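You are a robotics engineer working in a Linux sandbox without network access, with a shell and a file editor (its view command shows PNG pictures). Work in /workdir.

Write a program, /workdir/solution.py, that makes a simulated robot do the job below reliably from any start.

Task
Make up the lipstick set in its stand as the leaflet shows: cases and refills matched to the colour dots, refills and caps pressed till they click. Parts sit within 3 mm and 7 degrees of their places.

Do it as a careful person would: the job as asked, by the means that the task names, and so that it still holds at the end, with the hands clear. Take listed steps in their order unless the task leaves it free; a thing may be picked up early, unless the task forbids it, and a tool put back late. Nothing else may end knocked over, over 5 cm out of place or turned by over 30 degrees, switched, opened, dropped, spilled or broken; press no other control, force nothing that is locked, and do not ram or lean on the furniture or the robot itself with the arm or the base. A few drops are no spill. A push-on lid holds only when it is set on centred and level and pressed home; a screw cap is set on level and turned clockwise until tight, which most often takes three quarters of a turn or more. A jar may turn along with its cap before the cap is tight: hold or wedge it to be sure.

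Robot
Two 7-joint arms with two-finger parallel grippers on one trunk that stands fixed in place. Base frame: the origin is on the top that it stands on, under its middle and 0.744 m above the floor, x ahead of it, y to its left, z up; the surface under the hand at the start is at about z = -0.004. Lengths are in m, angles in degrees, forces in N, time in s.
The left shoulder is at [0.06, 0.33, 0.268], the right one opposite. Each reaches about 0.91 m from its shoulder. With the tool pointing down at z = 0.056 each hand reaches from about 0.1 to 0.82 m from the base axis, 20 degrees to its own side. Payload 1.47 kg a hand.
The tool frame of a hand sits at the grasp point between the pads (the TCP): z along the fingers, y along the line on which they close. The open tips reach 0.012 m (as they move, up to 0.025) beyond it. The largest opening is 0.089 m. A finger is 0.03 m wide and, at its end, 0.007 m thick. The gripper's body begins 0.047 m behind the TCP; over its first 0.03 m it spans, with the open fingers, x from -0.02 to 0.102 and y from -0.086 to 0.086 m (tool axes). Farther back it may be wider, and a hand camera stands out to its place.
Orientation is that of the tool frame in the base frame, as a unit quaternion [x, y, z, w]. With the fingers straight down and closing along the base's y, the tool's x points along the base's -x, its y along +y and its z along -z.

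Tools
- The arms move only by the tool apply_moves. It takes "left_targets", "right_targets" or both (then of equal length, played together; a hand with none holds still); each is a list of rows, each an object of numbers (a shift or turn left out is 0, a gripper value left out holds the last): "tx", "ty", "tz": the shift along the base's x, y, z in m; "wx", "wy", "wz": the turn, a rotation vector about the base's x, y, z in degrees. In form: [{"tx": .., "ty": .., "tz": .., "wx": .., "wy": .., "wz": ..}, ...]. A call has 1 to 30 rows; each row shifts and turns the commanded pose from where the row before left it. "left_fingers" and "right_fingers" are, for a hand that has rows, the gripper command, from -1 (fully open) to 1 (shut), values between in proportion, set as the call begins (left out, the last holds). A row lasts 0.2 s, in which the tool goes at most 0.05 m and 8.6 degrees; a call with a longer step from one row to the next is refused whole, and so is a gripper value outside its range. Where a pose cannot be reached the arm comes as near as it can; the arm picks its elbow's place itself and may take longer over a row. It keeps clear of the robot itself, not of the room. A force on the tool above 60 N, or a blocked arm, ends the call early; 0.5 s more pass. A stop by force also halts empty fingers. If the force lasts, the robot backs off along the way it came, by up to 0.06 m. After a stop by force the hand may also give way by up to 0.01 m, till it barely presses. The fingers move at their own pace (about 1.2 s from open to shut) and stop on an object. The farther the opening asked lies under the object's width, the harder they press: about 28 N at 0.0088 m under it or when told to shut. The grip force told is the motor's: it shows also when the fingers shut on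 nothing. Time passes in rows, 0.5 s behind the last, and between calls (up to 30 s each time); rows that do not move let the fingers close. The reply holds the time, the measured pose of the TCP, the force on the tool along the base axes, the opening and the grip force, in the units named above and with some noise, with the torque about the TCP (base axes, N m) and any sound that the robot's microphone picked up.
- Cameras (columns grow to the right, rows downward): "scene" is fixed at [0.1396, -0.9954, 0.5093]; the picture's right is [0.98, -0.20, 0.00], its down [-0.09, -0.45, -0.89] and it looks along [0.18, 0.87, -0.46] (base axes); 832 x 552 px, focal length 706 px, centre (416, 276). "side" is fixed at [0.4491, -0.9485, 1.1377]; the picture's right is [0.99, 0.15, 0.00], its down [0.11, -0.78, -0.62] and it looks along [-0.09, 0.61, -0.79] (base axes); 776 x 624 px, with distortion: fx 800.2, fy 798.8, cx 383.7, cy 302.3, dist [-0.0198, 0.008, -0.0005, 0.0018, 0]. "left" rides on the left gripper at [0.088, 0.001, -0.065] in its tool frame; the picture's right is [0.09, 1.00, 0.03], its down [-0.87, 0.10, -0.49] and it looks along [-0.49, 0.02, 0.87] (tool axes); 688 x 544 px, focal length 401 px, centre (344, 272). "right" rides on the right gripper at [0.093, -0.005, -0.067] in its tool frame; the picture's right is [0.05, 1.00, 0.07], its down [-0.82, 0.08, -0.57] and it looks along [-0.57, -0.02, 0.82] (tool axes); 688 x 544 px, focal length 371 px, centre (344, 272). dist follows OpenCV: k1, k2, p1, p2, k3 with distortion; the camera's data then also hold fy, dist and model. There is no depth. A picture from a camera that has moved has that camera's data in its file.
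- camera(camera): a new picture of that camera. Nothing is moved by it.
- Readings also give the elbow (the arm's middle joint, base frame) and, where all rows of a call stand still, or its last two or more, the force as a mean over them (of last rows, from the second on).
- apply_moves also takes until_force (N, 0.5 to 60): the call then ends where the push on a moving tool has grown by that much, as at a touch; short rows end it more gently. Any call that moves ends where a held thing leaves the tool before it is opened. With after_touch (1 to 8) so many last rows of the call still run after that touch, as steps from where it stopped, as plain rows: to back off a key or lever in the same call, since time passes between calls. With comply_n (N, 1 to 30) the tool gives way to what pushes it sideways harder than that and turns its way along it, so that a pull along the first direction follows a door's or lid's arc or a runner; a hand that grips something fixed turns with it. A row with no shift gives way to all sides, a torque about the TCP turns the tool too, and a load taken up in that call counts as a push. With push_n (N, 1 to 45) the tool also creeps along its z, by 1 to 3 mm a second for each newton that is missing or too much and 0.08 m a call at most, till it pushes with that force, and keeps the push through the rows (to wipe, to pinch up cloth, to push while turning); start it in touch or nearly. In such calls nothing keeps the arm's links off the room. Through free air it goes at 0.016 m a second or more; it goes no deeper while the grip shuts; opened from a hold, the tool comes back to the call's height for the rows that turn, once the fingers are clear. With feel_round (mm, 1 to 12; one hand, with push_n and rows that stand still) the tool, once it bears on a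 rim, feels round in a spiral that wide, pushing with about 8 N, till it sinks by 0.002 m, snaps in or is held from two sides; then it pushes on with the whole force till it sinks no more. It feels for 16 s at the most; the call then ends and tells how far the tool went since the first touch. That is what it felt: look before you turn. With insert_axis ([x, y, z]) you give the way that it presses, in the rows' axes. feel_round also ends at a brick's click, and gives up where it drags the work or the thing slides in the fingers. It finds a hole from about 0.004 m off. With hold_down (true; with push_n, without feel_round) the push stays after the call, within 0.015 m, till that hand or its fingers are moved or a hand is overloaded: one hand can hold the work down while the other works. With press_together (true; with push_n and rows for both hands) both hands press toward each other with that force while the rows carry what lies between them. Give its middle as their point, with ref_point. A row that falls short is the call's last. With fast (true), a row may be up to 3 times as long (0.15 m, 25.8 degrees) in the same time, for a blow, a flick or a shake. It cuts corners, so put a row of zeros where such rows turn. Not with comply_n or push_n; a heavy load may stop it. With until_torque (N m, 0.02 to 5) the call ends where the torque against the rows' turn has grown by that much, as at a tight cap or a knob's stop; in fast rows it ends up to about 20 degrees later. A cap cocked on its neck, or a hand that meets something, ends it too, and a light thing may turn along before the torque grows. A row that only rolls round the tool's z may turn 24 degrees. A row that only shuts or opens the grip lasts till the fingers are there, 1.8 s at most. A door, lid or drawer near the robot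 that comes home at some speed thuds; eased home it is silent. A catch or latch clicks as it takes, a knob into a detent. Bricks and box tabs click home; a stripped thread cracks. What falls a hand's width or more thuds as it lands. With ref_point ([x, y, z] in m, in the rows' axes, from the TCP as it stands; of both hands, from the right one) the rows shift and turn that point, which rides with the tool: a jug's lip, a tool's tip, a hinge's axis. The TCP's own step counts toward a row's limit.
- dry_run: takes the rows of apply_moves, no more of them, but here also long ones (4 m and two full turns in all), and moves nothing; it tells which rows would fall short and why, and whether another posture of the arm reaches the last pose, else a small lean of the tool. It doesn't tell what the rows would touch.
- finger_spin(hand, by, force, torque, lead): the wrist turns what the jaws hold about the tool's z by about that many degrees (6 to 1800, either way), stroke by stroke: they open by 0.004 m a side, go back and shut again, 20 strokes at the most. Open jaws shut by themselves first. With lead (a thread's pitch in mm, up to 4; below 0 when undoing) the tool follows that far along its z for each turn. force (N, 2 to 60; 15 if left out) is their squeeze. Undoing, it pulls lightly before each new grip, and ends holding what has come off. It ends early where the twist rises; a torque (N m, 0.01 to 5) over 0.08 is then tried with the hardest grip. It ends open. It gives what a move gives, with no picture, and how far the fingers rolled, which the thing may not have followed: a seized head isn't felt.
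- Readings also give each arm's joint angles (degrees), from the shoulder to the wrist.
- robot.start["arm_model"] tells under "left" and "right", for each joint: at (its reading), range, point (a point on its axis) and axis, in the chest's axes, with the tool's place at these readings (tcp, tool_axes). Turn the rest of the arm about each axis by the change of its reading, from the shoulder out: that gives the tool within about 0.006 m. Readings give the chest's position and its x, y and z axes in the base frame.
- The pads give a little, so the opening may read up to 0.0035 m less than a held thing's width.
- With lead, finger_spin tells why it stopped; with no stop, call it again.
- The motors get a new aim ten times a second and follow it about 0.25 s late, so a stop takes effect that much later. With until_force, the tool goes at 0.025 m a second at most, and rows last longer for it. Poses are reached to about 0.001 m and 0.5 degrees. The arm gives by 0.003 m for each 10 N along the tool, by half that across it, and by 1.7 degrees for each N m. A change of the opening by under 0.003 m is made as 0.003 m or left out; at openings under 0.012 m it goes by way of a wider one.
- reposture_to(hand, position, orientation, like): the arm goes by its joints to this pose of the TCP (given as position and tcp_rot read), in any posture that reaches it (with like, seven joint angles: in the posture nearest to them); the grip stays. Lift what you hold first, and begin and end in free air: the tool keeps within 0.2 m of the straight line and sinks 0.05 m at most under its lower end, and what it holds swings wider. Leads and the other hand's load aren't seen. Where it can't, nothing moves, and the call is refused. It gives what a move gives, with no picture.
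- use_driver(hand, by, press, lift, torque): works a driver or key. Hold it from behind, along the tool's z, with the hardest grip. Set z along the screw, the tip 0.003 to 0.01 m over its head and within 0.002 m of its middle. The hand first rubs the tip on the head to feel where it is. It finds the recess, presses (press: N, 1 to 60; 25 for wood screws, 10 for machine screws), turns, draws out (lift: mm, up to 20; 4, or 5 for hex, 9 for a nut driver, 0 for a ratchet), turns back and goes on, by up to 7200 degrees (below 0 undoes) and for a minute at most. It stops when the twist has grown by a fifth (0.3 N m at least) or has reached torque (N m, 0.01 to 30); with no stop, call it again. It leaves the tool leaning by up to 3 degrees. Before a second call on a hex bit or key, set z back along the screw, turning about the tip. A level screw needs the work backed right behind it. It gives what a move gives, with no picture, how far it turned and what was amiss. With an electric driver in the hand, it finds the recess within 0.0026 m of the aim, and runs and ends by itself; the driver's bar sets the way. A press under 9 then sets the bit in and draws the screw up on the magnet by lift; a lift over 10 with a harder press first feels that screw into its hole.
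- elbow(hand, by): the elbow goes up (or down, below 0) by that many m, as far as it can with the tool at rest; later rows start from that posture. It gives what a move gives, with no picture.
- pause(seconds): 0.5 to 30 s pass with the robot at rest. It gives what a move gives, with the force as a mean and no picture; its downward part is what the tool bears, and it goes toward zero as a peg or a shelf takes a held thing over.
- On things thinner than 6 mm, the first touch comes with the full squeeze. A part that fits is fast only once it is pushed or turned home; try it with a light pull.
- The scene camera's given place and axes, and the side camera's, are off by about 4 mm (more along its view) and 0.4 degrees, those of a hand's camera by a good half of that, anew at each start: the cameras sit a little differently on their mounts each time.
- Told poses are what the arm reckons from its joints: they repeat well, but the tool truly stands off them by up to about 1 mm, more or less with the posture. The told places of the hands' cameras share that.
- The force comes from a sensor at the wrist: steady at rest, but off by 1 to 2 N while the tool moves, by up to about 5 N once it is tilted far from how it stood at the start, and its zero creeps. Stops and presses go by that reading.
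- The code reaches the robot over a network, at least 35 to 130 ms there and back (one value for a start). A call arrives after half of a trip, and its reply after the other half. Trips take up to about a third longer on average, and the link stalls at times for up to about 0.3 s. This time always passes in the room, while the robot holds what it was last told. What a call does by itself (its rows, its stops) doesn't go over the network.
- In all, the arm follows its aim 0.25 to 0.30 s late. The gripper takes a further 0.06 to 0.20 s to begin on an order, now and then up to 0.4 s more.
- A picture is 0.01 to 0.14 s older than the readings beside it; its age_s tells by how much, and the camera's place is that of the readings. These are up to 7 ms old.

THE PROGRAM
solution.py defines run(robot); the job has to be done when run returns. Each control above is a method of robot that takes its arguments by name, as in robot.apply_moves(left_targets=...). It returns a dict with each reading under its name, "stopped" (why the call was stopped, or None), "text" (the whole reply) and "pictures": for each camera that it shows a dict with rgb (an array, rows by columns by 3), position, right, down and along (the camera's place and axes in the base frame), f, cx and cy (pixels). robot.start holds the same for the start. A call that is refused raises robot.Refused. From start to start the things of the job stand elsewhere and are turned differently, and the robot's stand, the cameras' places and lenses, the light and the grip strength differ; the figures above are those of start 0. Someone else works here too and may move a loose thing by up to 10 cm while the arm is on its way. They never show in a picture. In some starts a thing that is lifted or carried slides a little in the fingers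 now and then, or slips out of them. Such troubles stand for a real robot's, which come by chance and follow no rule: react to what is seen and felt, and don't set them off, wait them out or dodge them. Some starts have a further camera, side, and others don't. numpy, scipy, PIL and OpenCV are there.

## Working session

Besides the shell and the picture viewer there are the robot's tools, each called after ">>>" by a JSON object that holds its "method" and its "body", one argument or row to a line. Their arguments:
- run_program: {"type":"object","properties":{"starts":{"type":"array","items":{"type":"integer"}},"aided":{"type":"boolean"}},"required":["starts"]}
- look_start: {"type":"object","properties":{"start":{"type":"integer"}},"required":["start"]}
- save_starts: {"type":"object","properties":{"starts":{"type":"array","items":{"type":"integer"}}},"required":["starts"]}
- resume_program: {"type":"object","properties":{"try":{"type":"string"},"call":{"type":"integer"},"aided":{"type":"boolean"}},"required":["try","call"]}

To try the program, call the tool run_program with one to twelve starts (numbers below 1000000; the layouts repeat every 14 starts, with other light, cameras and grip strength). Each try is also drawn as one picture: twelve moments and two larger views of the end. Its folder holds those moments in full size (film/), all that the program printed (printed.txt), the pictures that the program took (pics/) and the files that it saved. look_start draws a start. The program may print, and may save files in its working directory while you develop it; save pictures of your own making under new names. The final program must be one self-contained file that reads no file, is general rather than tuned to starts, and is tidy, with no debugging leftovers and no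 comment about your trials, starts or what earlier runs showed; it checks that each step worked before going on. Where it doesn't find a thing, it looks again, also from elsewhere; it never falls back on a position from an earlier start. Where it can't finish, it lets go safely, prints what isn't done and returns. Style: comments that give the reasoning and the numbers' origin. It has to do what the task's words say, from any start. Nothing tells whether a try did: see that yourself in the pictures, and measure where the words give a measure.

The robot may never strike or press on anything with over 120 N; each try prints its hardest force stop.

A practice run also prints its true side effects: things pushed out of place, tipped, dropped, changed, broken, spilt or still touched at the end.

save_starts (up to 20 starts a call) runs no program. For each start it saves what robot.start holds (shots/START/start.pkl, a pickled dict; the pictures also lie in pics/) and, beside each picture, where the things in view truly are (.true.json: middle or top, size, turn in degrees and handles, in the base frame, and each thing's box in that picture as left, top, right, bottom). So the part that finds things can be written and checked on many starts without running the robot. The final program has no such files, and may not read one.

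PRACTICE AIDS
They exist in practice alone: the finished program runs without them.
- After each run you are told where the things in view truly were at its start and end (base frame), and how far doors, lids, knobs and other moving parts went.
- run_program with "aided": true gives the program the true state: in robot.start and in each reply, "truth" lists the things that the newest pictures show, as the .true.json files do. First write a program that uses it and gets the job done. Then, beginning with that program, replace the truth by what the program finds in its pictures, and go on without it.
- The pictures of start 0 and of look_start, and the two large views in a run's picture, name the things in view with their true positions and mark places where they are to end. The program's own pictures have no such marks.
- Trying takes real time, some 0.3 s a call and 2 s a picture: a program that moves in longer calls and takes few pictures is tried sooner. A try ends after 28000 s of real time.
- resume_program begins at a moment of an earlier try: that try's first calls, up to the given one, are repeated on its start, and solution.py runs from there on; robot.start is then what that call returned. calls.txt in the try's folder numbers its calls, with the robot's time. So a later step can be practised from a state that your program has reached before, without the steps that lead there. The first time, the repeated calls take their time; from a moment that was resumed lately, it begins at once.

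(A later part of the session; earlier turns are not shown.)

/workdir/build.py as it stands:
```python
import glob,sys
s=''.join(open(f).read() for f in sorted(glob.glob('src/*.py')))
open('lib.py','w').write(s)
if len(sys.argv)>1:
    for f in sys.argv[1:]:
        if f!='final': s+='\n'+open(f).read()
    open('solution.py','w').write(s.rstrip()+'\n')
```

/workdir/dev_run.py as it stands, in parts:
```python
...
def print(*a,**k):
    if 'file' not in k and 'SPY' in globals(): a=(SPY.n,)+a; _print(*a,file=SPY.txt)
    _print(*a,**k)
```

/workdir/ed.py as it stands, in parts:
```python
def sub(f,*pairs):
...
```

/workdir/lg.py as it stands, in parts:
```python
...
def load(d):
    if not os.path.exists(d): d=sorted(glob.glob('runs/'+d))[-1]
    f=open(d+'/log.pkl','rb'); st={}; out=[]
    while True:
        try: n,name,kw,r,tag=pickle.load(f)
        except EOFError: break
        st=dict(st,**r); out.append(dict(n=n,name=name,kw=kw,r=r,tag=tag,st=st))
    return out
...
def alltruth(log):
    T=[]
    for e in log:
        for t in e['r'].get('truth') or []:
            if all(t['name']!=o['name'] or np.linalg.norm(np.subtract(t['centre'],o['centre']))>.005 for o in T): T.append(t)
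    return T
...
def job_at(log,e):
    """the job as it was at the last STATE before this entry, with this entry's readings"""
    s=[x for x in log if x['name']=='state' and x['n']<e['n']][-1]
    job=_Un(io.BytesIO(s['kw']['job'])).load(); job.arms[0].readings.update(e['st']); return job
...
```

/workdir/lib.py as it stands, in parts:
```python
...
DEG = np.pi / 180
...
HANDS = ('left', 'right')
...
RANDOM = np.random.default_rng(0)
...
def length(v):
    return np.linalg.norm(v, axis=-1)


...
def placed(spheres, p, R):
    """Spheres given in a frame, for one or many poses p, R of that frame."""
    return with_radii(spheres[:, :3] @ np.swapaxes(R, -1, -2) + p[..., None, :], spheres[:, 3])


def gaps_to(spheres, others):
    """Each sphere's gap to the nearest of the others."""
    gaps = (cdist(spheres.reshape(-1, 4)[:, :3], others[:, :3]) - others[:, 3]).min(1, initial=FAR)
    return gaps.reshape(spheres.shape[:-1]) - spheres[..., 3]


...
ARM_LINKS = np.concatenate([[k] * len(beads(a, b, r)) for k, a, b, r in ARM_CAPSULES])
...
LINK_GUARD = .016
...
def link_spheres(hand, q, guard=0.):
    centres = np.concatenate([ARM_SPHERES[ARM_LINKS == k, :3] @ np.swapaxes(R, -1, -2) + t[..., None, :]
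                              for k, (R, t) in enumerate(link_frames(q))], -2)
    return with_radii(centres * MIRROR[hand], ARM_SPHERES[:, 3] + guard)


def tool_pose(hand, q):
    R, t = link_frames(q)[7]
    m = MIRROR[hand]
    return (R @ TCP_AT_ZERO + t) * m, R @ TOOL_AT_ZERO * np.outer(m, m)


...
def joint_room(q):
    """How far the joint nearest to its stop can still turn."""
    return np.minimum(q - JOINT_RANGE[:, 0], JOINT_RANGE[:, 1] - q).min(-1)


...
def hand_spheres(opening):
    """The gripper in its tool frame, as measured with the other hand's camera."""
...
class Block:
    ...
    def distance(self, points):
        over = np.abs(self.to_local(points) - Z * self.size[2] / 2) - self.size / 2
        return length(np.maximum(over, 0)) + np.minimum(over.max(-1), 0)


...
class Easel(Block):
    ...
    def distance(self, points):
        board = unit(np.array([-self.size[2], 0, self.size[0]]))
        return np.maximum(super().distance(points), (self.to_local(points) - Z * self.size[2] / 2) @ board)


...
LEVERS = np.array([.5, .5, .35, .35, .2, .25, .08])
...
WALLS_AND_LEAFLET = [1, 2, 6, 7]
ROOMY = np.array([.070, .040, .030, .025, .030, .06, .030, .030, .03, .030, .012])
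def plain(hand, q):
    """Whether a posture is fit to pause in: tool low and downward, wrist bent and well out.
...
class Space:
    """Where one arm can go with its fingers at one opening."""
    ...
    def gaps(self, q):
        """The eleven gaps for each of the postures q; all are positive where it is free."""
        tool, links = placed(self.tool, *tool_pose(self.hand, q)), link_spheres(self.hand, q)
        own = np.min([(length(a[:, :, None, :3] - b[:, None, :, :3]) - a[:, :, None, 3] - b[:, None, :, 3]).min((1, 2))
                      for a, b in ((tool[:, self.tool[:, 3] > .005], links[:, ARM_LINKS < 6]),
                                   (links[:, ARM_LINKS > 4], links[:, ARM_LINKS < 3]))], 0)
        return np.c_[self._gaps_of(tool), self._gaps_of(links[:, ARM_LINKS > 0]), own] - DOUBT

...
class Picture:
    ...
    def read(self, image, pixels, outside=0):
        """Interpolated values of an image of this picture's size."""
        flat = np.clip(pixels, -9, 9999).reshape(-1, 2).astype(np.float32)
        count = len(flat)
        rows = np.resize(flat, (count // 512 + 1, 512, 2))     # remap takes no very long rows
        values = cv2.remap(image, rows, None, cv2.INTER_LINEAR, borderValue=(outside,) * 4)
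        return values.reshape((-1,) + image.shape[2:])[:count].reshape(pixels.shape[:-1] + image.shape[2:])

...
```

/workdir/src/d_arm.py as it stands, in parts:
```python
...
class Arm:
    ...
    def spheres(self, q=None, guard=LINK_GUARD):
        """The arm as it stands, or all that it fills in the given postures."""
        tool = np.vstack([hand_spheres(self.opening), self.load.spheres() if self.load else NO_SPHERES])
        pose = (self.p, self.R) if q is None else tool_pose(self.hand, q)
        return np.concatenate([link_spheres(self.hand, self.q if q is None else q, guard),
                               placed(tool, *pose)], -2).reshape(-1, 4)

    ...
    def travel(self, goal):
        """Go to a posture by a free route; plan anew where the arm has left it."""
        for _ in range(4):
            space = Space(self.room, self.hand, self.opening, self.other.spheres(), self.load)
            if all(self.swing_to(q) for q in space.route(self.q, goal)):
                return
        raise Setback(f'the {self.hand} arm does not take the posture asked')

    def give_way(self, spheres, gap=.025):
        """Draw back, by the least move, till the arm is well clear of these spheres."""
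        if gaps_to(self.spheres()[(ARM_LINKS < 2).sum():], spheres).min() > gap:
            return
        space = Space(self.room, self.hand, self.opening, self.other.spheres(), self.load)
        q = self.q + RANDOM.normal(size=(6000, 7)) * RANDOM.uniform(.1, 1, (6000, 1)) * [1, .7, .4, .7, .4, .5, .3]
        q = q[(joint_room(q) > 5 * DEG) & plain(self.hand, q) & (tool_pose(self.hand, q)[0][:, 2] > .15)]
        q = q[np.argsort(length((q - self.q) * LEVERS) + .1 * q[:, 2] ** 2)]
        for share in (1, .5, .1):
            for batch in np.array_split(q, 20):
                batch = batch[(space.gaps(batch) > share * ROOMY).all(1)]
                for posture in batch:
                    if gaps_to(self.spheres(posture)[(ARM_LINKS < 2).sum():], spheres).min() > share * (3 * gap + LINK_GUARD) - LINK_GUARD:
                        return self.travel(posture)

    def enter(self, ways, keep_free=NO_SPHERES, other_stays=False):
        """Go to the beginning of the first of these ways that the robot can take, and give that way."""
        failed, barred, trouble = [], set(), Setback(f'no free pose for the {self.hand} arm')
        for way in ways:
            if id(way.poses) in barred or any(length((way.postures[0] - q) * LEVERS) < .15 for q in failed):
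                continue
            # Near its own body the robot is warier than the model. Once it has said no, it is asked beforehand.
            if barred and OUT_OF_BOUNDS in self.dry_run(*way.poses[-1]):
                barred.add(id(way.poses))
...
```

```bash
cd /workdir && cat src/g_eyes.py; cat dev_run.py
```

```text
# --------------------------------------------------------------------------- looking

class Eyes:
    """Takes pictures with the hand cameras and keeps the room up to date with them."""

    def __init__(self, robot, arms, room):
        self.robot, self.arms, self.room = robot, arms, room

    def carried(self):
        return [arm.carried for arm in self.arms if arm.load]

    def masked(self, picture):
        picture.hide_spheres(np.vstack([MAST_SPHERES, FLANGES]))
        for arm in self.arms:
            tool = hand_spheres(arm.opening)
            picture.hide_spheres(np.vstack([link_spheres(arm.hand, arm.q), placed(tool[tool[:, 3] > .005], arm.p, arm.R)]))
            for side in (1, -1):
                pad = arm.p + pad_corners(arm.opening) * [1, side, 1] @ arm.R.T
                picture.hide(pad, length(pad - picture.origin).min())
        if self.room.easel:
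            picture.hide(self.room.easel.corners(low=.1), self.room.easel.distance(picture.origin))
        return picture

    def picture(self, arm):
        shot = self.robot.camera(camera=arm.hand)['pictures'][arm.hand]
        return self.masked(Picture(shot, arm.R @ arm.camera_error, arm.camera_white))

    def find_room(self):
        pictures = [self.masked(Picture(self.robot.start['pictures'][name])) for name in ('scene',) + HANDS]
        self.room.easel = find_easel(pictures)
        for picture in pictures:
            picture.hide(self.room.easel.corners(.02))
        self.room.table = find_table(pictures, self.room.easel)

    def views(self, arm, point, distance, slants, bearings=range(0, 360, 45), other_stays=False):
        """Ways to aim a camera at a point, with nothing of the robot or the leaflet between."""
        options = []
        for slant, bearing, roll in grid(slants, bearings, range(0, 360, 45)) * DEG:
            if slant or not bearing:
                toward = -np.cos(slant) * Z + np.sin(slant) * heading(bearing)
                R = frame(toward, heading(roll + bearing + .01)) @ arm.camera_axes
                R = frame(R[:, 2], R[:, 1])
                p = point - distance * toward - R @ arm.camera_place
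                options.append((1 + R[2, 2] + .7 * slant + .1 * RANDOM.random(), [(p, R)]))
        space = Space(self.room, arm.hand, arm.opening, arm.other.spheres() if other_stays else NO_SPHERES, arm.load)
        for way in space.ways(arm.q, options):
            (p, R), = way.poses
            camera = p + R @ arm.camera_place
            sight = beads(point + .03 * unit(camera - point), camera, .012)
            robot = np.vstack([space.robot, link_spheres(arm.hand, way.postures[0], LINK_GUARD)])
            if (gaps_to(sight, robot).min() > -LINK_GUARD and gaps_to(sight, MAST_SPHERES).min() > 0
                    and self.room.easel.distance(sight[:, :3]).min() > 0
                    and space.gaps(way.postures)[:, WALLS_AND_LEAFLET].min() > .02):
                yield way

    def picture_from(self, arm, ways, **options):
        try:
            arm.enter(ways, **options)
        except Slipped:
            raise
        except Setback:
            return None
        return self.picture(arm)

    def look_at(self, point, distance, slants=(0, 25), arms=None):
        """A picture of a point from about that distance, by whichever camera gets there best, if any."""
        choices = [(arm, list(itertools.islice(self.views(arm, point, distance, slants), 60))) for arm in arms or self.arms]
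        arm, ways = min(choices, key=lambda choice: choice[1][0].cost if choice[1] else np.inf)
        picture = self.picture_from(arm, ways, keep_free=beads(point, point + distance * Z, distance / 3))
        return picture and picture.without(self.carried())

    def survey(self, around, count=16):
        """Pictures of ever more of the table, working outward from a point."""
        room, step = self.room, .02
        xs, ys = np.arange(-.04, .8, step), np.arange(-.9, .9, step)
        cells = grid(xs, ys, [room.level + .01]).reshape(len(xs), len(ys), 3)
        reach = np.min([length((cells - SHOULDER * m)[..., :2]) for m in MIRROR.values()], 0)
        unseen = ((room.table.inset(cells) > .03) & (room.easel.inset(cells) < .01) & (reach > .06) & (reach < .7)
                  & (length(cells) > .06)) / (1 + (length(cells - around) / .4) ** 2)
        fresh = np.ones(unseen.shape)
        for _ in range(count):
            gain = ndimage.gaussian_filter(unseen, .1 / step, mode='constant') * fresh * (unseen > 0)
            aim = cells[np.unravel_index(np.argmax(gain), gain.shape)]
            fresh[length(cells - aim) < .06] *= .1
            # From 0.34 m a pixel is about 1 mm, and the fingers stay over the brush.
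            picture = self.look_at(aim, .34)
            if picture:
                steep = unit(picture.origin - cells)[..., 2] > np.cos(42 * DEG)
                seen = ndimage.binary_erosion(picture.shows(cells), border_value=1)
                unseen[seen & steep] *= .12
                yield picture

    def find_whole(self, face, picture, pictures):
        """A block, if the picture shows it. One that shows only in part gets pictures of its own."""
        room = self.room
        for _ in range(3):
            block = picture and face.find(picture, room.level, room.scale, room.seated * (face is STAND_FACE))
            if not block or room.stand and room.stand.inset(block.foot) > -.015:
                return None
            if face.agreement(picture, block)[1] > .75:
                return block
            if picture := self.look_at(block.foot, .34):
                pictures.append(picture)
        return None

    def find_blocks(self, around):
        """Search for the stand and the holder, whichever is not known, and give the pictures taken."""
        room, pictures, tried = self.room, [], 0
        for picture in self.survey(around):
            pictures.append(picture)
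            if not room.stand:
                room.stand = self.find_whole(STAND_FACE, picture, pictures)
                if room.stand and room.colours is None:
                    pictures += self.measure_stand(pictures[-1])
            while room.stand and not room.holder and tried < len(pictures):
                room.holder, tried = self.find_whole(HOLDER_FACE, pictures[tried], pictures), tried + 1
            if room.stand and (room.holder or len(pictures) > 14):
                for block in filter(None, (room.stand, room.holder)):
                    block.foot[2] = room.level
                return pictures
        raise Setback('the stand is nowhere to be seen')

    def measure_stand(self, first):
        """Close looks from both hands tell the stand's size from its distance, and the colours."""
        room = self.room
        views = [[self.look_at(room.stand.to_world([x, 0, STAND_SIZE[2]]), .2, arms=[arm]) for x in (-.06, .06)]
                 for arm in self.arms]
        pictures = [picture for pair in views for picture in pair if picture]
        room.stand = STAND_FACE.fit(pictures + [first], room.stand, doubt=.008, free_scale=True)
        room.stand = STAND_FACE.fit(pictures or [first], room.stand, free_scale=len(pictures) > 1)
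        room.scale, room.table.foot[2] = room.stand.scale, room.stand.foot[2]
        for arm in self.arms:
            own = [picture for picture in pictures + [first] if picture.white is arm.camera_white]
            if own:
                arm.camera_white[:] = stand_white(own, room.stand)
        room.colours = dot_colours(pictures + [first], room.stand)
        return pictures

    def check_blocks(self, picture):
        """Follow small shifts of the stand and the holder; forget one that is gone from its place."""
        room = self.room
        for name, face, seated in (('stand', STAND_FACE, room.seated), ('holder', HOLDER_FACE, ())):
            block = getattr(room, name)
            if not block or unit(picture.origin - block.foot)[2] < .6:
                continue
            there, in_view = face.agreement(picture, block, seated)
            if in_view > .3 and there < .6:
                block = face.fit([picture], block)
                found = face.agreement(picture, block, seated)[0] > .65 and abs(block.foot[2] - room.level) < .012
                block.foot[2] = room.level
                if not found:
                    setattr(room, name, None)
                    self.find_blocks(block.foot)
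                    raise Setback(f'the {name} has been moved')
                if in_view > .6:
                    setattr(room, name, block)

    def stand_in(self, picture):
        """The stand just as this picture has it, or None if too little of it shows."""
        room = self.room
        picture = picture.without(room.parts() + self.carried())
        stand = STAND_FACE.fit([picture], room.stand, doubt=.002)
        there, in_view = STAND_FACE.agreement(picture, stand)
        return stand if there > .6 and in_view > .2 and abs(stand.foot[2] - room.level) < .005 else None

    def locate_stand(self, picture):
        self.check_blocks(picture)
        stand = self.stand_in(picture)
        if not stand:
            self.scan(self.look_at(self.room.stand.foot, .3))
            raise Setback('the stand could not be made out from over its socket')
        self.room.stand = replace(stand, foot=np.r_[stand.foot[:2], self.room.level])
        return stand

    def take_aim(self, arm, socket):
        """Measure a held part against the stand below it, and give the stand as this hand sees it.

        The hand's own camera cannot tell how far off the part is, so the other looks across.
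        Both see the stand, which takes the errors of the cameras' places out.
        """
        bearings = np.arctan2(arm.R[1, 1], arm.R[0, 1]) / DEG + np.array([0, 25, -25, 50, -50])
        across = self.picture_from(arm.other, self.views(arm.other, arm.carried.foot - .02 * Z, .25, (45, 60),
                                                         np.r_[bearings, bearings + 180], other_stays=True), other_stays=True)
        pictures = [self.picture(arm)]
        stand = self.locate_stand(pictures[0])
        if across and (same := self.stand_in(across)):
            across.origin += stand.over_socket(socket) - same.over_socket(socket)
            pictures.append(across)
        arm.load = fit_held(pictures, arm.load, arm.p, arm.R)
        return stand

    def case_at_home(self, arm, socket):
        """Whether a case's colour gives way to its gold at the height where it should, within 3 mm."""
        picture = self.picture(arm)
        case = (self.stand_in(picture) or self.room.stand).home(CASE, socket)
        lifts = np.arange(-.002, .016, .0005)
        below, above = np.array([[complex(*side_tints(picture, case, edge + low, edge + high).sum(0))
                                  for edge in CASE.zones[0][0] + lifts] for low, high in ((-.003, -.0005), (.0005, .002))])
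        steps = np.angle(above * below.conj())
        # The colour nearest to gold is orange, some 25 degrees of hue from it.
        return steps.max() > 12 * DEG and lifts[steps.argmax()] < .0032

    def scan(self, picture):
        """Bring the room up to date with a picture, and give the loose parts that it shows well."""
        if not picture:
            return []
        self.check_blocks(picture)
        return Surfaces(picture, self.room).update()

    def confirm(self, part, slants=(25, 40)):
        """Look at a part, from a second side if need be, and forget it if it isn't there."""
        for arms in (None, self.arms[:1], self.arms[1:]):
            if part not in self.room.loose or part in self.scan(self.look_at(part.middle, .26, slants, arms)):
                return
        self.room.loose = [other for other in self.room.loose if other is not part]

    def gather(self, kind, count, around):
        """Look till just so many loose parts of a kind are known, and their colours; give them."""
        def known():
            return sorted((part for part in self.room.loose if part.kind is kind), key=lambda part: part.odd)

        pictures, checked = self.survey(around), []
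        while True:
            # Seen from less than 36 degrees off its axis, a case looks too much like the table.
            doubtful = [part for part in known()[::-1] if part not in checked and (
                len(known()) > count or part.odd or kind in (CASE, REFILL) and all(slant < 36 * DEG for slant, _ in part.tints))]
            if doubtful and len(known()) >= count:
                checked.append(doubtful[0])
                self.confirm(doubtful[0], (42, 52))
            elif len(known()) < count and (picture := next(pictures, None)):
                self.scan(picture)
            else:
                return known()


def _trace(cls,name,fmt):
    f=getattr(cls,name)
    def g(self,*a,**k):
        old=SPY.tag; SPY.tag=name; n0=SPY.n; t=_time.process_time(); r='EXC'
        try:
            r=f(self,*a,**k); return r
        finally:
            SPY.tag=old
            try: m=fmt(self,r,*a)
            except Exception as e: m='?'
            if m is not None and SPY.n>n0: print(f'[{n0+1}-{SPY.n}] {name} {m} {_time.process_time()-t:.0f}s',file=SPY.txt)
    g.__name__=name; setattr(cls,name,g)
def _truth_err(P):
    T=[t for t in SPY.last_truth if P.kind.name in t['name'] and 'holder' not in t['name']]
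    if T:
        t=min(T,key=lambda t:length(P.middle-t['centre'])); return P.middle-t['centre'],t['tilt']-np.degrees(np.arccos(abs(P.axis[2])))
    return np.full(3,np.nan),np.nan
_fit_held=fit_held
def fit_held(pictures,load,p,R):
    out=_fit_held(pictures,load,p,R); e,t=_truth_err(out.moved(p,R))
    print('  held',load.kind.name,len(pictures),'change',((out.foot-load.foot)*1000).round(1),np.degrees(np.cross(load.axis,out.axis)[1]).round(1),'err(tool)',(e@R*1000).round(1),round(t,1),file=SPY.txt)
    SPY.note('origins',[q.origin for q in pictures]); SPY.note('held',(load.kind.name,load.scale,load.foot,load.axis,out.foot,out.axis,p,R,len(pictures))); return out
RESUME=None
_run=run
PATIENCE=6
def run(robot):
    global SPY
    SPY=robot=Spy(robot); t0=_time.process_time()
    if not hasattr(Job,'_t'):
        Job._t=1
        _trace(Job,'take',lambda s,r,P:f'{P.kind.name} {P.middle} {getattr(r,"hand",r)}')
        _trace(Job,'sink',lambda s,r,a,p,R:f'{r} dz {(a.p[2]-p[2])*1000:.1f} aside {((a.p-p)@R*1000)[:2].round(1)}')
        for n in('hand_over','put_down','insert','press_home','draw_off','retrieve','roll_free'):
            if hasattr(Job,n): _trace(Job,n,lambda s,r,a,*x:f'{getattr(a,"hand","")} {r}')
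        _trace(Eyes,'gather',lambda s,r,k,*x:f'{k.name} {[p.middle[:2].round(3).tolist()+p.tint.round(2).tolist() for p in r]}')
        _trace(Eyes,'find_blocks',lambda s,r,*x:f'{s.room.stand.foot} {s.room.stand.yaw/DEG:.1f} {s.room.scale:.3f} {s.room.colours.round(2).tolist()}')
        def loud(f):
            def g(*a):
                try: return f(*a)
                except Setback: raise
                except Exception: print(''.join(l for l in traceback.format_exc().splitlines(True) if '^^' not in l)[-500:]); raise
            return g
        Job.persist=loud(Job.persist); Eyes.find_room=loud(Eyes.find_room)
        for n in('step',):
            def wrap(f,n=n):
                def g(self,*a):
                    SPY.note('state',dump_state(self)); print('STATE',SPY.n,n,file=SPY.txt); return f(self,*a)
                return g
            setattr(Job,n,wrap(getattr(Job,n)))
    try:
        if RESUME:
            SPY.n=RESUME[0]; job=_Un(io.BytesIO(RESUME[1])).load(); job.arms[0].readings.update(robot.start)
            globals().get('resumed',Job.work)(job)
            job.leave(); job.report()
        else: _run(robot)
    except Exception: traceback.print_exc(file=__import__('sys').stdout)
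    print('end','cpu',round(_time.process_time()-t0),'calls',robot.n)
import io
class _Pk(pickle.Pickler):
    def persistent_id(s,o):
        if o is SPY: return 'SPY'
        if isinstance(o,Kind): return o.name.upper()
        if isinstance(o,type) and o.__module__==Job.__module__ and globals().get(o.__name__) is o: return o.__name__
class _Un(pickle.Unpickler):
    def persistent_load(s,n): return globals().get(n)
def dump_state(job):
    r=job.room; B=lambda b:b and (b.foot,b.yaw,b.size)
    job.arms[0].readings.pop('pictures',None); job.arms[0].readings.pop('truth',None); f=io.BytesIO(); _Pk(f).dump(job)
    return dict(job=f.getvalue(),blocks=[B(b) for b in(r.table,r.easel,r.stand,r.holder)],scale=r.scale,colours=r.colours,loose=[(p.kind.name,p.foot,p.axis,p.tints) for p in r.loose],
                seated=[(k.name,i) for k,i in r.seated],cams=[(a.camera_place,a.camera_axes,a.camera_error,a.camera_white) for a in job.arms])

_print=print
def print(*a,**k):
    if 'file' not in k and 'SPY' in globals(): a=(SPY.n,)+a; _print(*a,file=SPY.txt)
    _print(*a,**k)
```

```bash
cd /workdir && cat lg.py | head -40; cat > t_leaf.py <<'E'
from lg import *
run=sys.argv[1]
log=load(run)
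job=job_at(load(sys.argv[2]),30) if len(sys.argv)>2 else None
room=job.room
print(room.easel)
prev={}
for e in log:
    r=e['r']
    for h in HANDS:
        if f'{h}_joint angles' not in r: continue
        q=np.array(r[f'{h}_joint angles'])*DEG
        if h in prev and abs(q-prev[h]).max()>.01:
            Q=np.linspace(prev[h],q,30)
            L=link_spheres(h,Q); T=placed(hand_spheres(r[f'{h}_grip_width']),*tool_pose(h,Q))
            gl=(room.easel.distance(L[...,:3])-L[...,3]).min(); gt=(room.easel.distance(T[...,:3])-T[...,3]).min()
            if min(gl,gt)<.03: print(e['n'],e.get('name'),h,round(gl,3),round(gt,3),(prev[h]/DEG).round(),(q/DEG).round(),np.round(e.get('args',{}).get('like',[])),r.get('stopped'))
        prev[h]=q
print(log[3].keys())
E
python t_leaf.py 043_start6 039_start6
```

```text
from ut import *
import lib as L, sys, os
np.set_printoptions(precision=4,suppress=True,linewidth=200)
def load(d):
    if not os.path.exists(d): d=sorted(glob.glob('runs/'+d))[-1]
    f=open(d+'/log.pkl','rb'); st={}; out=[]
    while True:
        try: n,name,kw,r,tag=pickle.load(f)
        except EOFError: break
        st=dict(st,**r); out.append(dict(n=n,name=name,kw=kw,r=r,tag=tag,st=st))
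    return out
def shot(e,h=None):
    p=e['r']['pictures']; p=p[h] if h else list(p.values())[0]
    return dict(p,rgb=cv2.imdecode(p['rgb'],1))
def arms_of(log,e,room=None):
    if 'arms' not in log[0]:
        rd=dict(log[0]['st'],pictures={h:shot(log[0],h) for h in L.HANDS}); log[0]['arms']=[L.Arm(None,h,rd,room) for h in L.HANDS]
    A=[L.copy.copy(a) for a in log[0]['arms']]; A[0].other,A[1].other=A[1],A[0]
    for a in A: a.readings=e['st']; a.room=room
    return A
def alltruth(log):
    T=[]
    for e in log:
        for t in e['r'].get('truth') or []:
            if all(t['name']!=o['name'] or np.linalg.norm(np.subtract(t['centre'],o['centre']))>.005 for o in T): T.append(t)
    return T
import io
class _Un(pickle.Unpickler):
    def persistent_load(s,n): return getattr(L,n,None)
def job_at(log,e):
    """the job as it was at the last STATE before this entry, with this entry's readings"""
    s=[x for x in log if x['name']=='state' and x['n']<e['n']][-1]
    job=_Un(io.BytesIO(s['kw']['job'])).load(); job.arms[0].readings.update(e['st']); return job
def pic_at(job,e):
    a=job.arms[L.HANDS.index(e['kw']['camera'])]
    return job.eyes.masked(L.Picture(shot(e),a.R@a.camera_error,a.camera_white)),aTraceback (most recent call last):
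  File "/workdir/t_leaf.py", line 4, in <module>
    job=job_at(load(sys.argv[2]),30) if len(sys.argv)>2 else None
        ~~~~~~^^^^^^^^^^^^^^^^^^^^^^
  File "/workdir/lg.py", line 32, in job_at
    s=[x for x in log if x['name']=='state' and x['n']<e['n']][-1]
                                                       ~^^^^^
TypeError: 'int' object is not subscriptable
```

```bash
cd /workdir && cat > t_leaf.py <<'E'
from lg import *
from lib import *
run=sys.argv[1]
log=load(run); l2=load(sys.argv[2]) if len(sys.argv)>2 else log
job=job_at(l2,[e for e in l2 if e['n']>35][0])
room=job.room
print(room.easel)
prev={}
for e in log:
    r=e['st']
    for h in HANDS:
        if f'{h}_joint angles' not in r: continue
        q=np.array(r[f'{h}_joint angles'])*DEG
        if h in prev and abs(q-prev[h]).max()>.01:
            Q=np.linspace(prev[h],q,30)
            L=link_spheres(h,Q); T=placed(hand_spheres(r[f'{h}_grip_width']),*tool_pose(h,Q))
            gl=(room.easel.distance(L[...,:3])-L[...,3]).min(); gt=(room.easel.distance(T[...,:3])-T[...,3]).min()
            if min(gl,gt)<.03: print(e['n'],e['name'],h,round(gl,3),round(gt,3),(prev[h]/DEG).round(),(q/DEG).round(),np.round(e['kw'].get('like',[])),r.get('stopped'))
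        prev[h]=q
E
sed -i 's/^run=sys.argv\[1\]/rn=sys.argv[1]/; s/log=load(run)/log=load(rn)/' t_leaf.py; python t_leaf.py 043_start6 039_start6
```

```text
Easel(foot=array([ 0.6402, -0.0725,  0.    ]), yaw=np.float64(0.016891217794253406), size=array([0.1998, 0.4352, 0.2754]))
36 reposture_to right 0.14 0.015 [ -43.   30.   82.  136.  -61.   28. -134.] [ -63.   46.   81.  122.  -58.   30. -132.] [ -64.   46.   82.  122.  -59.   30. -132.] None
54 reposture_to right 0.138 0.015 [ -63.   46.   81.  122.  -58.   30. -132.] [-104.   52.   95.  126.  -41.   68. -110.] [-104.   52.   95.  126.  -41.   68. -110.] None
77 reposture_to right 0.143 0.026 [ -34.   12.   37.  109.  -54.   40. -121.] [-15.  11.  46.  99. -34.  61. -37.] [-17.  11.  48.  99. -34.  61. -37.] None
```

```bash
cd /workdir && ./sl 043_start6 31 60 150 | head -40; ls runs/043_start6/film
```

```text
31 r fin=0.15 -> [ 64.4 150.6 239.2] F [0.0, 0.3, -0.2] w 0.0376 
32 repos r -> [ 38.3 211.3 93.5] F [0.4, 0.0, -0.1] w 0.0376 
33 cap 0.042 0.241 85 right make 0.016 lean 20 3 1s
34 l fin=0.35 -> [412.7 166.5 457.5] F [0.2, -1.1, -0.2] w 0.0283 
35 repos r -> [428.7 -0.3 125. ] F [0.7, -0.1, -0.3] w 0.0376 
36 repos r -> [ 617.5 -171.7 186. ] F [1.4, 0.0, -0.4] w 0.0376 
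37 repos l -> [ 97.3 -23.5 143.5] F [0.2, -1.1, 0.0] w 0.0283 
38 repos l -> [ -9.2 -214.6 87.5] F [-0.1, -0.4, 0.4] w 0.0283 
39 dry ['left_targets'] left hand would fall short: row 2, 3 (row 2: the arm would meet the robot's body; short by 0.014 m and 0.0 degrees; no clear p
40 dry ['left_targets'] left hand would fall short: row 5, 6, 7, 8, 9, 10, 11, 12, 13, 14, 15, 16, 17, 18, 19, 20, 21, 22, 23, 24, 25, 26, 27 (row 5: 
41 dry ['left_targets'] left hand would fall short: row 2, 3 (row 2: the arm would meet the robot's body; short by 0.021 m and 5.0 degrees; no clear p
42 dry ['left_targets'] left hand would fall short: row 2, 3 (row 2: the arm would meet the robot's body; short by 0.02 m and 5.0 degrees; no clear po
43 dry ['left_targets'] left hand would fall short: row 2, 3 (row 2: the arm would meet the robot's body; short by 0.01 m and 2.0 degrees; no clear po
44 dry ['left_targets'] left hand would fall short: row 7, 8, 9, 10, 11, 12, 13, 14, 15, 16, 17, 18, 19, 20, 21, 22, 23, 24, 25, 26, 27 (row 7: the ar
45 dry ['left_targets'] left hand would fall short: row 4, 5, 6 (row 4: the arm would meet the robot's body; short by 0.01 m and 5.0 degrees; no clear
46 dry ['left_targets'] left hand would fall short: row 3, 4 (row 3: the arm would meet the robot's body; short by 0.016 m and 4.0 degrees; no clear p
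47 dry ['left_targets'] left hand would fall short: row 5, 6, 7, 8, 9, 10, 11, 12, 13, 14, 15, 16, 17, 18, 19, 20, 21, 22, 23, 24, 25, 26, 27 (row 5: 
48 dry ['left_targets'] left hand would fall short: row 8, 9, 10, 11, 12, 13, 14, 15, 16, 17, 18, 19, 20, 21, 22, 23, 24, 25, 26, 27 (row 8: the arm w
49 dry ['left_targets'] left hand would fall short: row 3, 4 (row 3: the arm would meet the robot's body; short by 0.019 m and 5.0 degrees; no clear p
50 dry ['left_targets'] left hand would fall short: row 8, 9, 10, 11, 12, 13, 14, 15, 16, 17, 18, 19, 20, 21, 22, 23, 24, 25, 26, 27 (row 8: the arm w
51 dry ['left_targets'] left hand would fall short: row 2, 3 (row 2: the arm would meet the robot's body; short by 0.007 m and 2.0 degrees; no clear p
52 dry ['left_targets'] left hand would fall short: row 7, 8, 9, 10, 11, 12, 13, 14, 15, 16, 17, 18, 19, 20, 21, 22, 23, 24, 25, 26, 27 (row 7: the ar
53 dry ['left_targets'] left hand would fall short: row 4, 5, 6, 7, 8, 9, 10, 11 (row 4: the arm would meet the robot's body; short by 0.006 m and 6.0
54 repos r -> [ 474.6 -445.1 158.4] F [0.3, 0.2, 0.0] w 0.0376 
55 repos r -> [ 218.5 -510.5 223.4] F [0.9, -0.1, 0.1] w 0.0376 
56 repos r -> [ 35.1 -768.2 235.5] F [0.2, 0.0, -0.1] w 0.0376 
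57 repos r -> [ 28.5 -1118.1 302.5] F [0.4, -0.2, 0.6] w 0.0376 
58 repos l -> [ 18.4 -163.4 157.4] F [0.1, -0.7, 0.1] w 0.0283 
59 repos l -> [ 59.6 -194.2 87. ] F [0.2, 0.0, -0.5] w 0.0283 
60 refill 0.038 -0.206 10 left make 0.016 lean 30 27 5s
00_0s.png
01_18s.png
02_45s.png
03_89s.png
04_100s.png
05_120s.png
06_135s.png
07_162s.png
08_184s.png
09_221s.png
10_246s.png
11_277s.png
```

View /workdir/runs/043_start6/film.png

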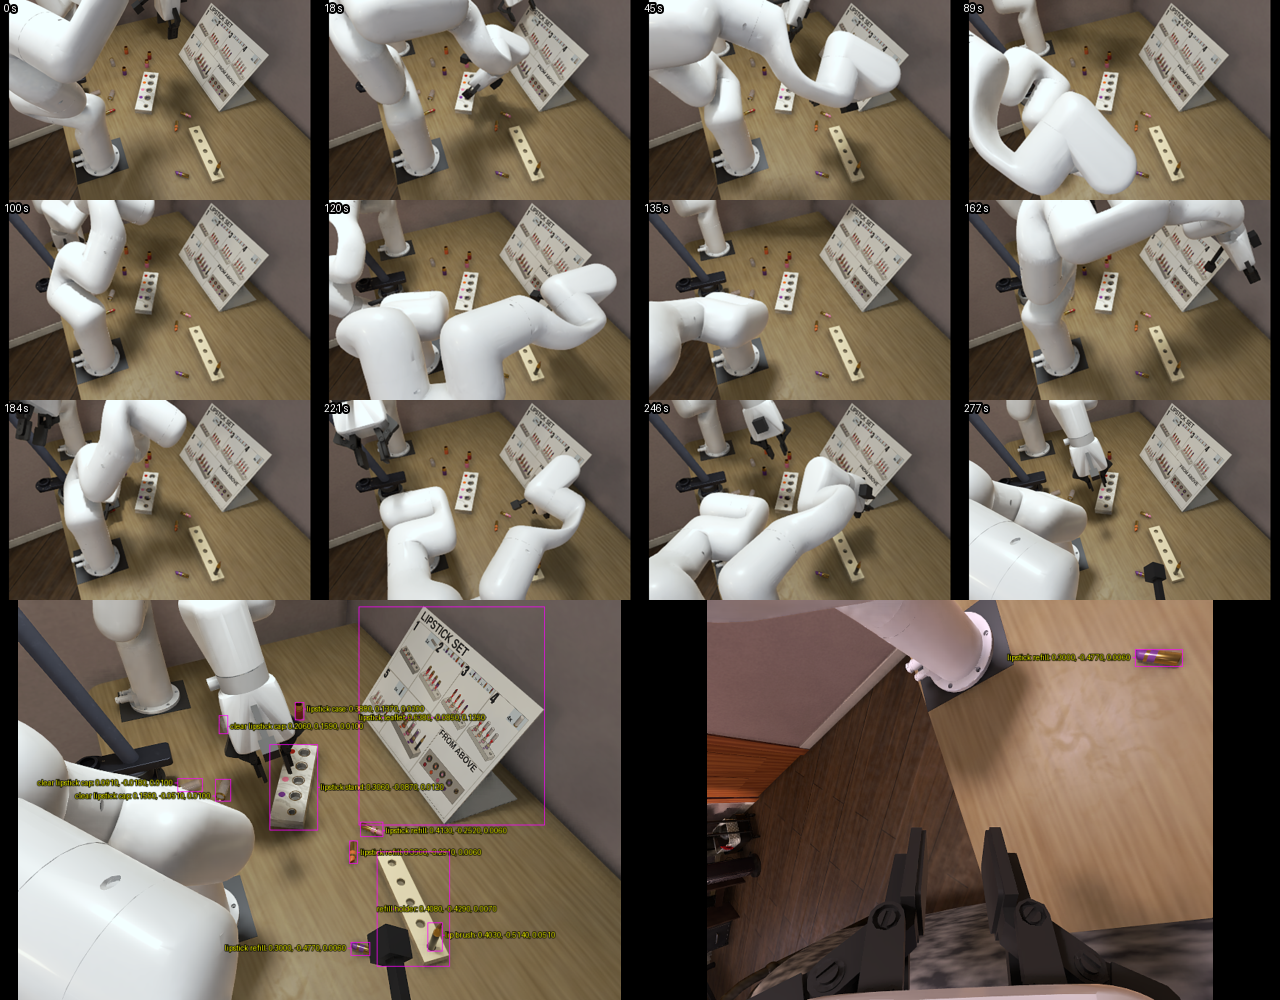

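```bash
cd /workdir && python - <<'E'
import cv2,glob,numpy as np
fs=sorted(glob.glob('runs/043_start6/film/*.png'))
I=[cv2.imread(f,0) for f in fs]; print(I[0].shape)
H,W=I[0].shape
s=W/302
x0,y0,x1,y1=[int(v*s) for v in (196,4,226,26)]
T=I[0][y0:y1,x0:x1]
for f,i in zip(fs,I):
    m=cv2.matchTemplate(i,T,cv2.TM_CCOEFF_NORMED); _,v,_,l=cv2.minMaxLoc(m); print(f[-11:],round(v,2),l[0]-x0,l[1]-y0)
E
grep -n "" runs/043_start6/calls.txt | sed -n '36,37p;54,55p;60,110p' | cut -c1-60 | grep -v dry | head -50
```

```text
(400, 640)
m/00_0s.png 1.0 0 0
/01_18s.png 0.8 0 0
/02_45s.png 0.95 0 0
/03_89s.png 0.95 0 0
04_100s.png 0.96 0 0
05_120s.png 0.9 2 0
06_135s.png 0.85 2 0
07_162s.png 0.62 -371 86
08_184s.png 0.9 2 0
09_221s.png 0.89 2 0
10_246s.png 0.89 2 0
11_277s.png 0.88 2 0
36:36 108.4 s reposture_to
37:37 112.2 s reposture_to
54:54 119.7 s reposture_to
55:55 121.3 s reposture_to
61:61 133.3 s reposture_to
62:62 134.7 s reposture_to
63:63 137.3 s reposture_to
64:64 139.8 s reposture_to
65:65 142.7 s reposture_to
66:66 144.9 s reposture_to
68:68 148.4 s reposture_to
69:69 149.9 s reposture_to
70:70 151.1 s reposture_to
71:71 154.6 s reposture_to
72:72 156.9 s reposture_to
74:74 161.6 s reposture_to
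75:75 164.4 s reposture_to
76:76 165.6 s reposture_to
77:77 168.5 s reposture_to
78:78 172.0 s reposture_to
80:80 176.9 s reposture_to
81:81 179.9 s reposture_to
83:83 183.6 s apply_moves
84:84 186.0 s reposture_to
85:85 188.1 s reposture_to
86:86 190.2 s reposture_to
87:87 191.0 s reposture_to
88:88 191.9 s reposture_to
89:89 192.7 s reposture_to
90:90 195.5 s reposture_to
91:91 198.7 s reposture_to
92:92 200.9 s reposture_to
93:93 203.0 s reposture_to
94:94 205.1 s reposture_to
96:96 207.4 s reposture_to
97:97 209.7 s reposture_to
98:98 212.4 s reposture_to
100:100 214.5 s apply_moves
101:101 216.3 s reposture_to
102:102 218.0 s reposture_to
103:103 220.9 s reposture_to
104:104 222.8 s reposture_to
105:105 225.5 s reposture_to
107:107 233.1 s reposture_to
108:108 235.6 s reposture_to
109:109 237.3 s reposture_to
110:110 240.3 s reposture_to
```

```bash
cd /workdir && sed -n '31,38p' runs/043_start6/calls.txt; cat > t_l2.py <<'E'
from lg import *
from lib import *
log=load('043_start6'); l2=load('039_start6')
job=job_at(l2,[e for e in l2 if e['n']>35][0]); room=job.room
t=[t for t in alltruth(l2) if 'leaflet' in t['name']][0]; print(t)
E={e['n']:e for e in log if 'right_joint angles' in e['st']}
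for a,b in((34,35),(35,36),(53,54)):
    qa,qb=[np.array(E[n]['st']['right_joint angles'])*DEG for n in(a,b)]
    print((qa/DEG).round(),(qb/DEG).round(),E[b]['st']['clock']-E[a]['st']['clock'])
    Q=np.linspace(qa,qb,12); T=placed(hand_spheres(.0376),*tool_pose('right',Q)); G=room.easel.distance(T[...,:3])-T[...,3]
    print(G.min(1).round(3)); i=np.unravel_index(G.argmin(),G.shape); print(T[i],hand_spheres(.0376)[i[1]])
    print(E[b]['r']['text'][:0], [l for l in E[b]['r']['text'].splitlines() if not re.match(r'(left|right|chest|clock)',l)])
E
python t_l2.py
```

```text
31 97.3 s apply_moves
32 100.5 s reposture_to
33 100.5 s dry_run
34 103.4 s apply_moves
35 106.4 s reposture_to
36 108.4 s reposture_to
37 112.2 s reposture_to
38 113.7 s reposture_to
{'name': 'lipstick leaflet', 'centre': [0.632, -0.081, 0.125], 'size': [0.397, 0.182, 0.251], 'yaw': -88.0, 'tilt': 0, 'foot_top_z': [-0.001, 0.25]}
[  29.   35.   65.  124.  -66.   34. -126.] [ -43.   30.   82.  136.  -61.   28. -134.] 3.0
[0.431 0.393 0.362 0.332 0.3   0.267 0.239 0.213 0.188 0.166 0.145 0.127]
[ 0.4578 -0.0041  0.1101  0.0033] [-0.0127 -0.0221  0.0208  0.0033]
 []
[ -43.   30.   82.  136.  -61.   28. -134.] [ -63.   46.   81.  122.  -58.   30. -132.] 2.0
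[0.127 0.116 0.105 0.093 0.082 0.072 0.061 0.051 0.041 0.032 0.023 0.015]
[ 0.64   -0.1859  0.1658  0.0033] [-0.0127 -0.0221  0.0208  0.0033]
 []
[ -63.   46.   81.  122.  -58.   30. -132.] [-104.   52.   95.  126.  -41.   68. -110.] 6.0
[0.015 0.015 0.018 0.024 0.029 0.035 0.044 0.059 0.075 0.093 0.113 0.131]
[ 0.6399 -0.1851  0.1665  0.0033] [-0.0127 -0.0221  0.0208  0.0033]
 []
```

```bash
cd /workdir && cat ed.py && python - <<'E'
import ed
ed.sub('d_', ('''        if gaps_to(self.spheres()[(ARM_LINKS < 2).sum():], spheres).min() > gap:''','''    def enter(self'''), '''XX''') if False else None
s=open('src/d_arm.py').read()
a=s.index("        if gaps_to(self.spheres()[(ARM_LINKS < 2).sum():], spheres).min() > gap:"); b=s.index("    def enter(self")
s=s[:a]+'''        def distance(posture=None):
            return gaps_to(self.spheres(posture)[(ARM_LINKS < 2).sum():], spheres).min()

        if distance() > gap:
            return
        space = Space(self.room, self.hand, self.opening, self.other.spheres(), self.load)
        q = self.q + RANDOM.normal(size=(6000, 7)) * RANDOM.uniform(.1, 1, (6000, 1)) * [1, .7, .4, .7, .4, .5, .3]
        q = q[(joint_room(q) > 5 * DEG) & plain(self.hand, q) & (tool_pose(self.hand, q)[0][:, 2] > .15)]
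        q = q[np.argsort(length((q - self.q) * LEVERS) + .1 * q[:, 2] ** 2)]
        for share in (1, .5, .1):
            need = share * ROOMY
            need[WALLS_AND_LEAFLET] = .03
            for batch in np.array_split(q, 20):
                for posture in batch[(space.gaps(batch) > need).all(1)]:
                    if distance(posture) > share * (3 * gap + LINK_GUARD) - LINK_GUARD:
                        self.travel(posture)
                        return

'''+s[b:]
open('src/d_arm.py','w').write(s)
E
python build.py dev_log.py dev_run.py && python -c "import solution"
```

```text
def sub(f,*pairs):
    import glob
    f=(glob.glob('src/'+f+'*') or [f])[0]; s=open(f).read()
    for a,b in zip(pairs[::2],pairs[1::2]):
        if isinstance(a,tuple):
            assert s.count(a[0])==1,(f,a[0],s.count(a[0]))
            i=s.index(a[0]); j=s.index(a[1],i+1) if a[1] else len(s); s=s[:i]+b+s[j:]
        else:
            assert s.count(a)==1,(f,a,s.count(a)); s=s.replace(a,b)
    open(f,'w').write(s)
```

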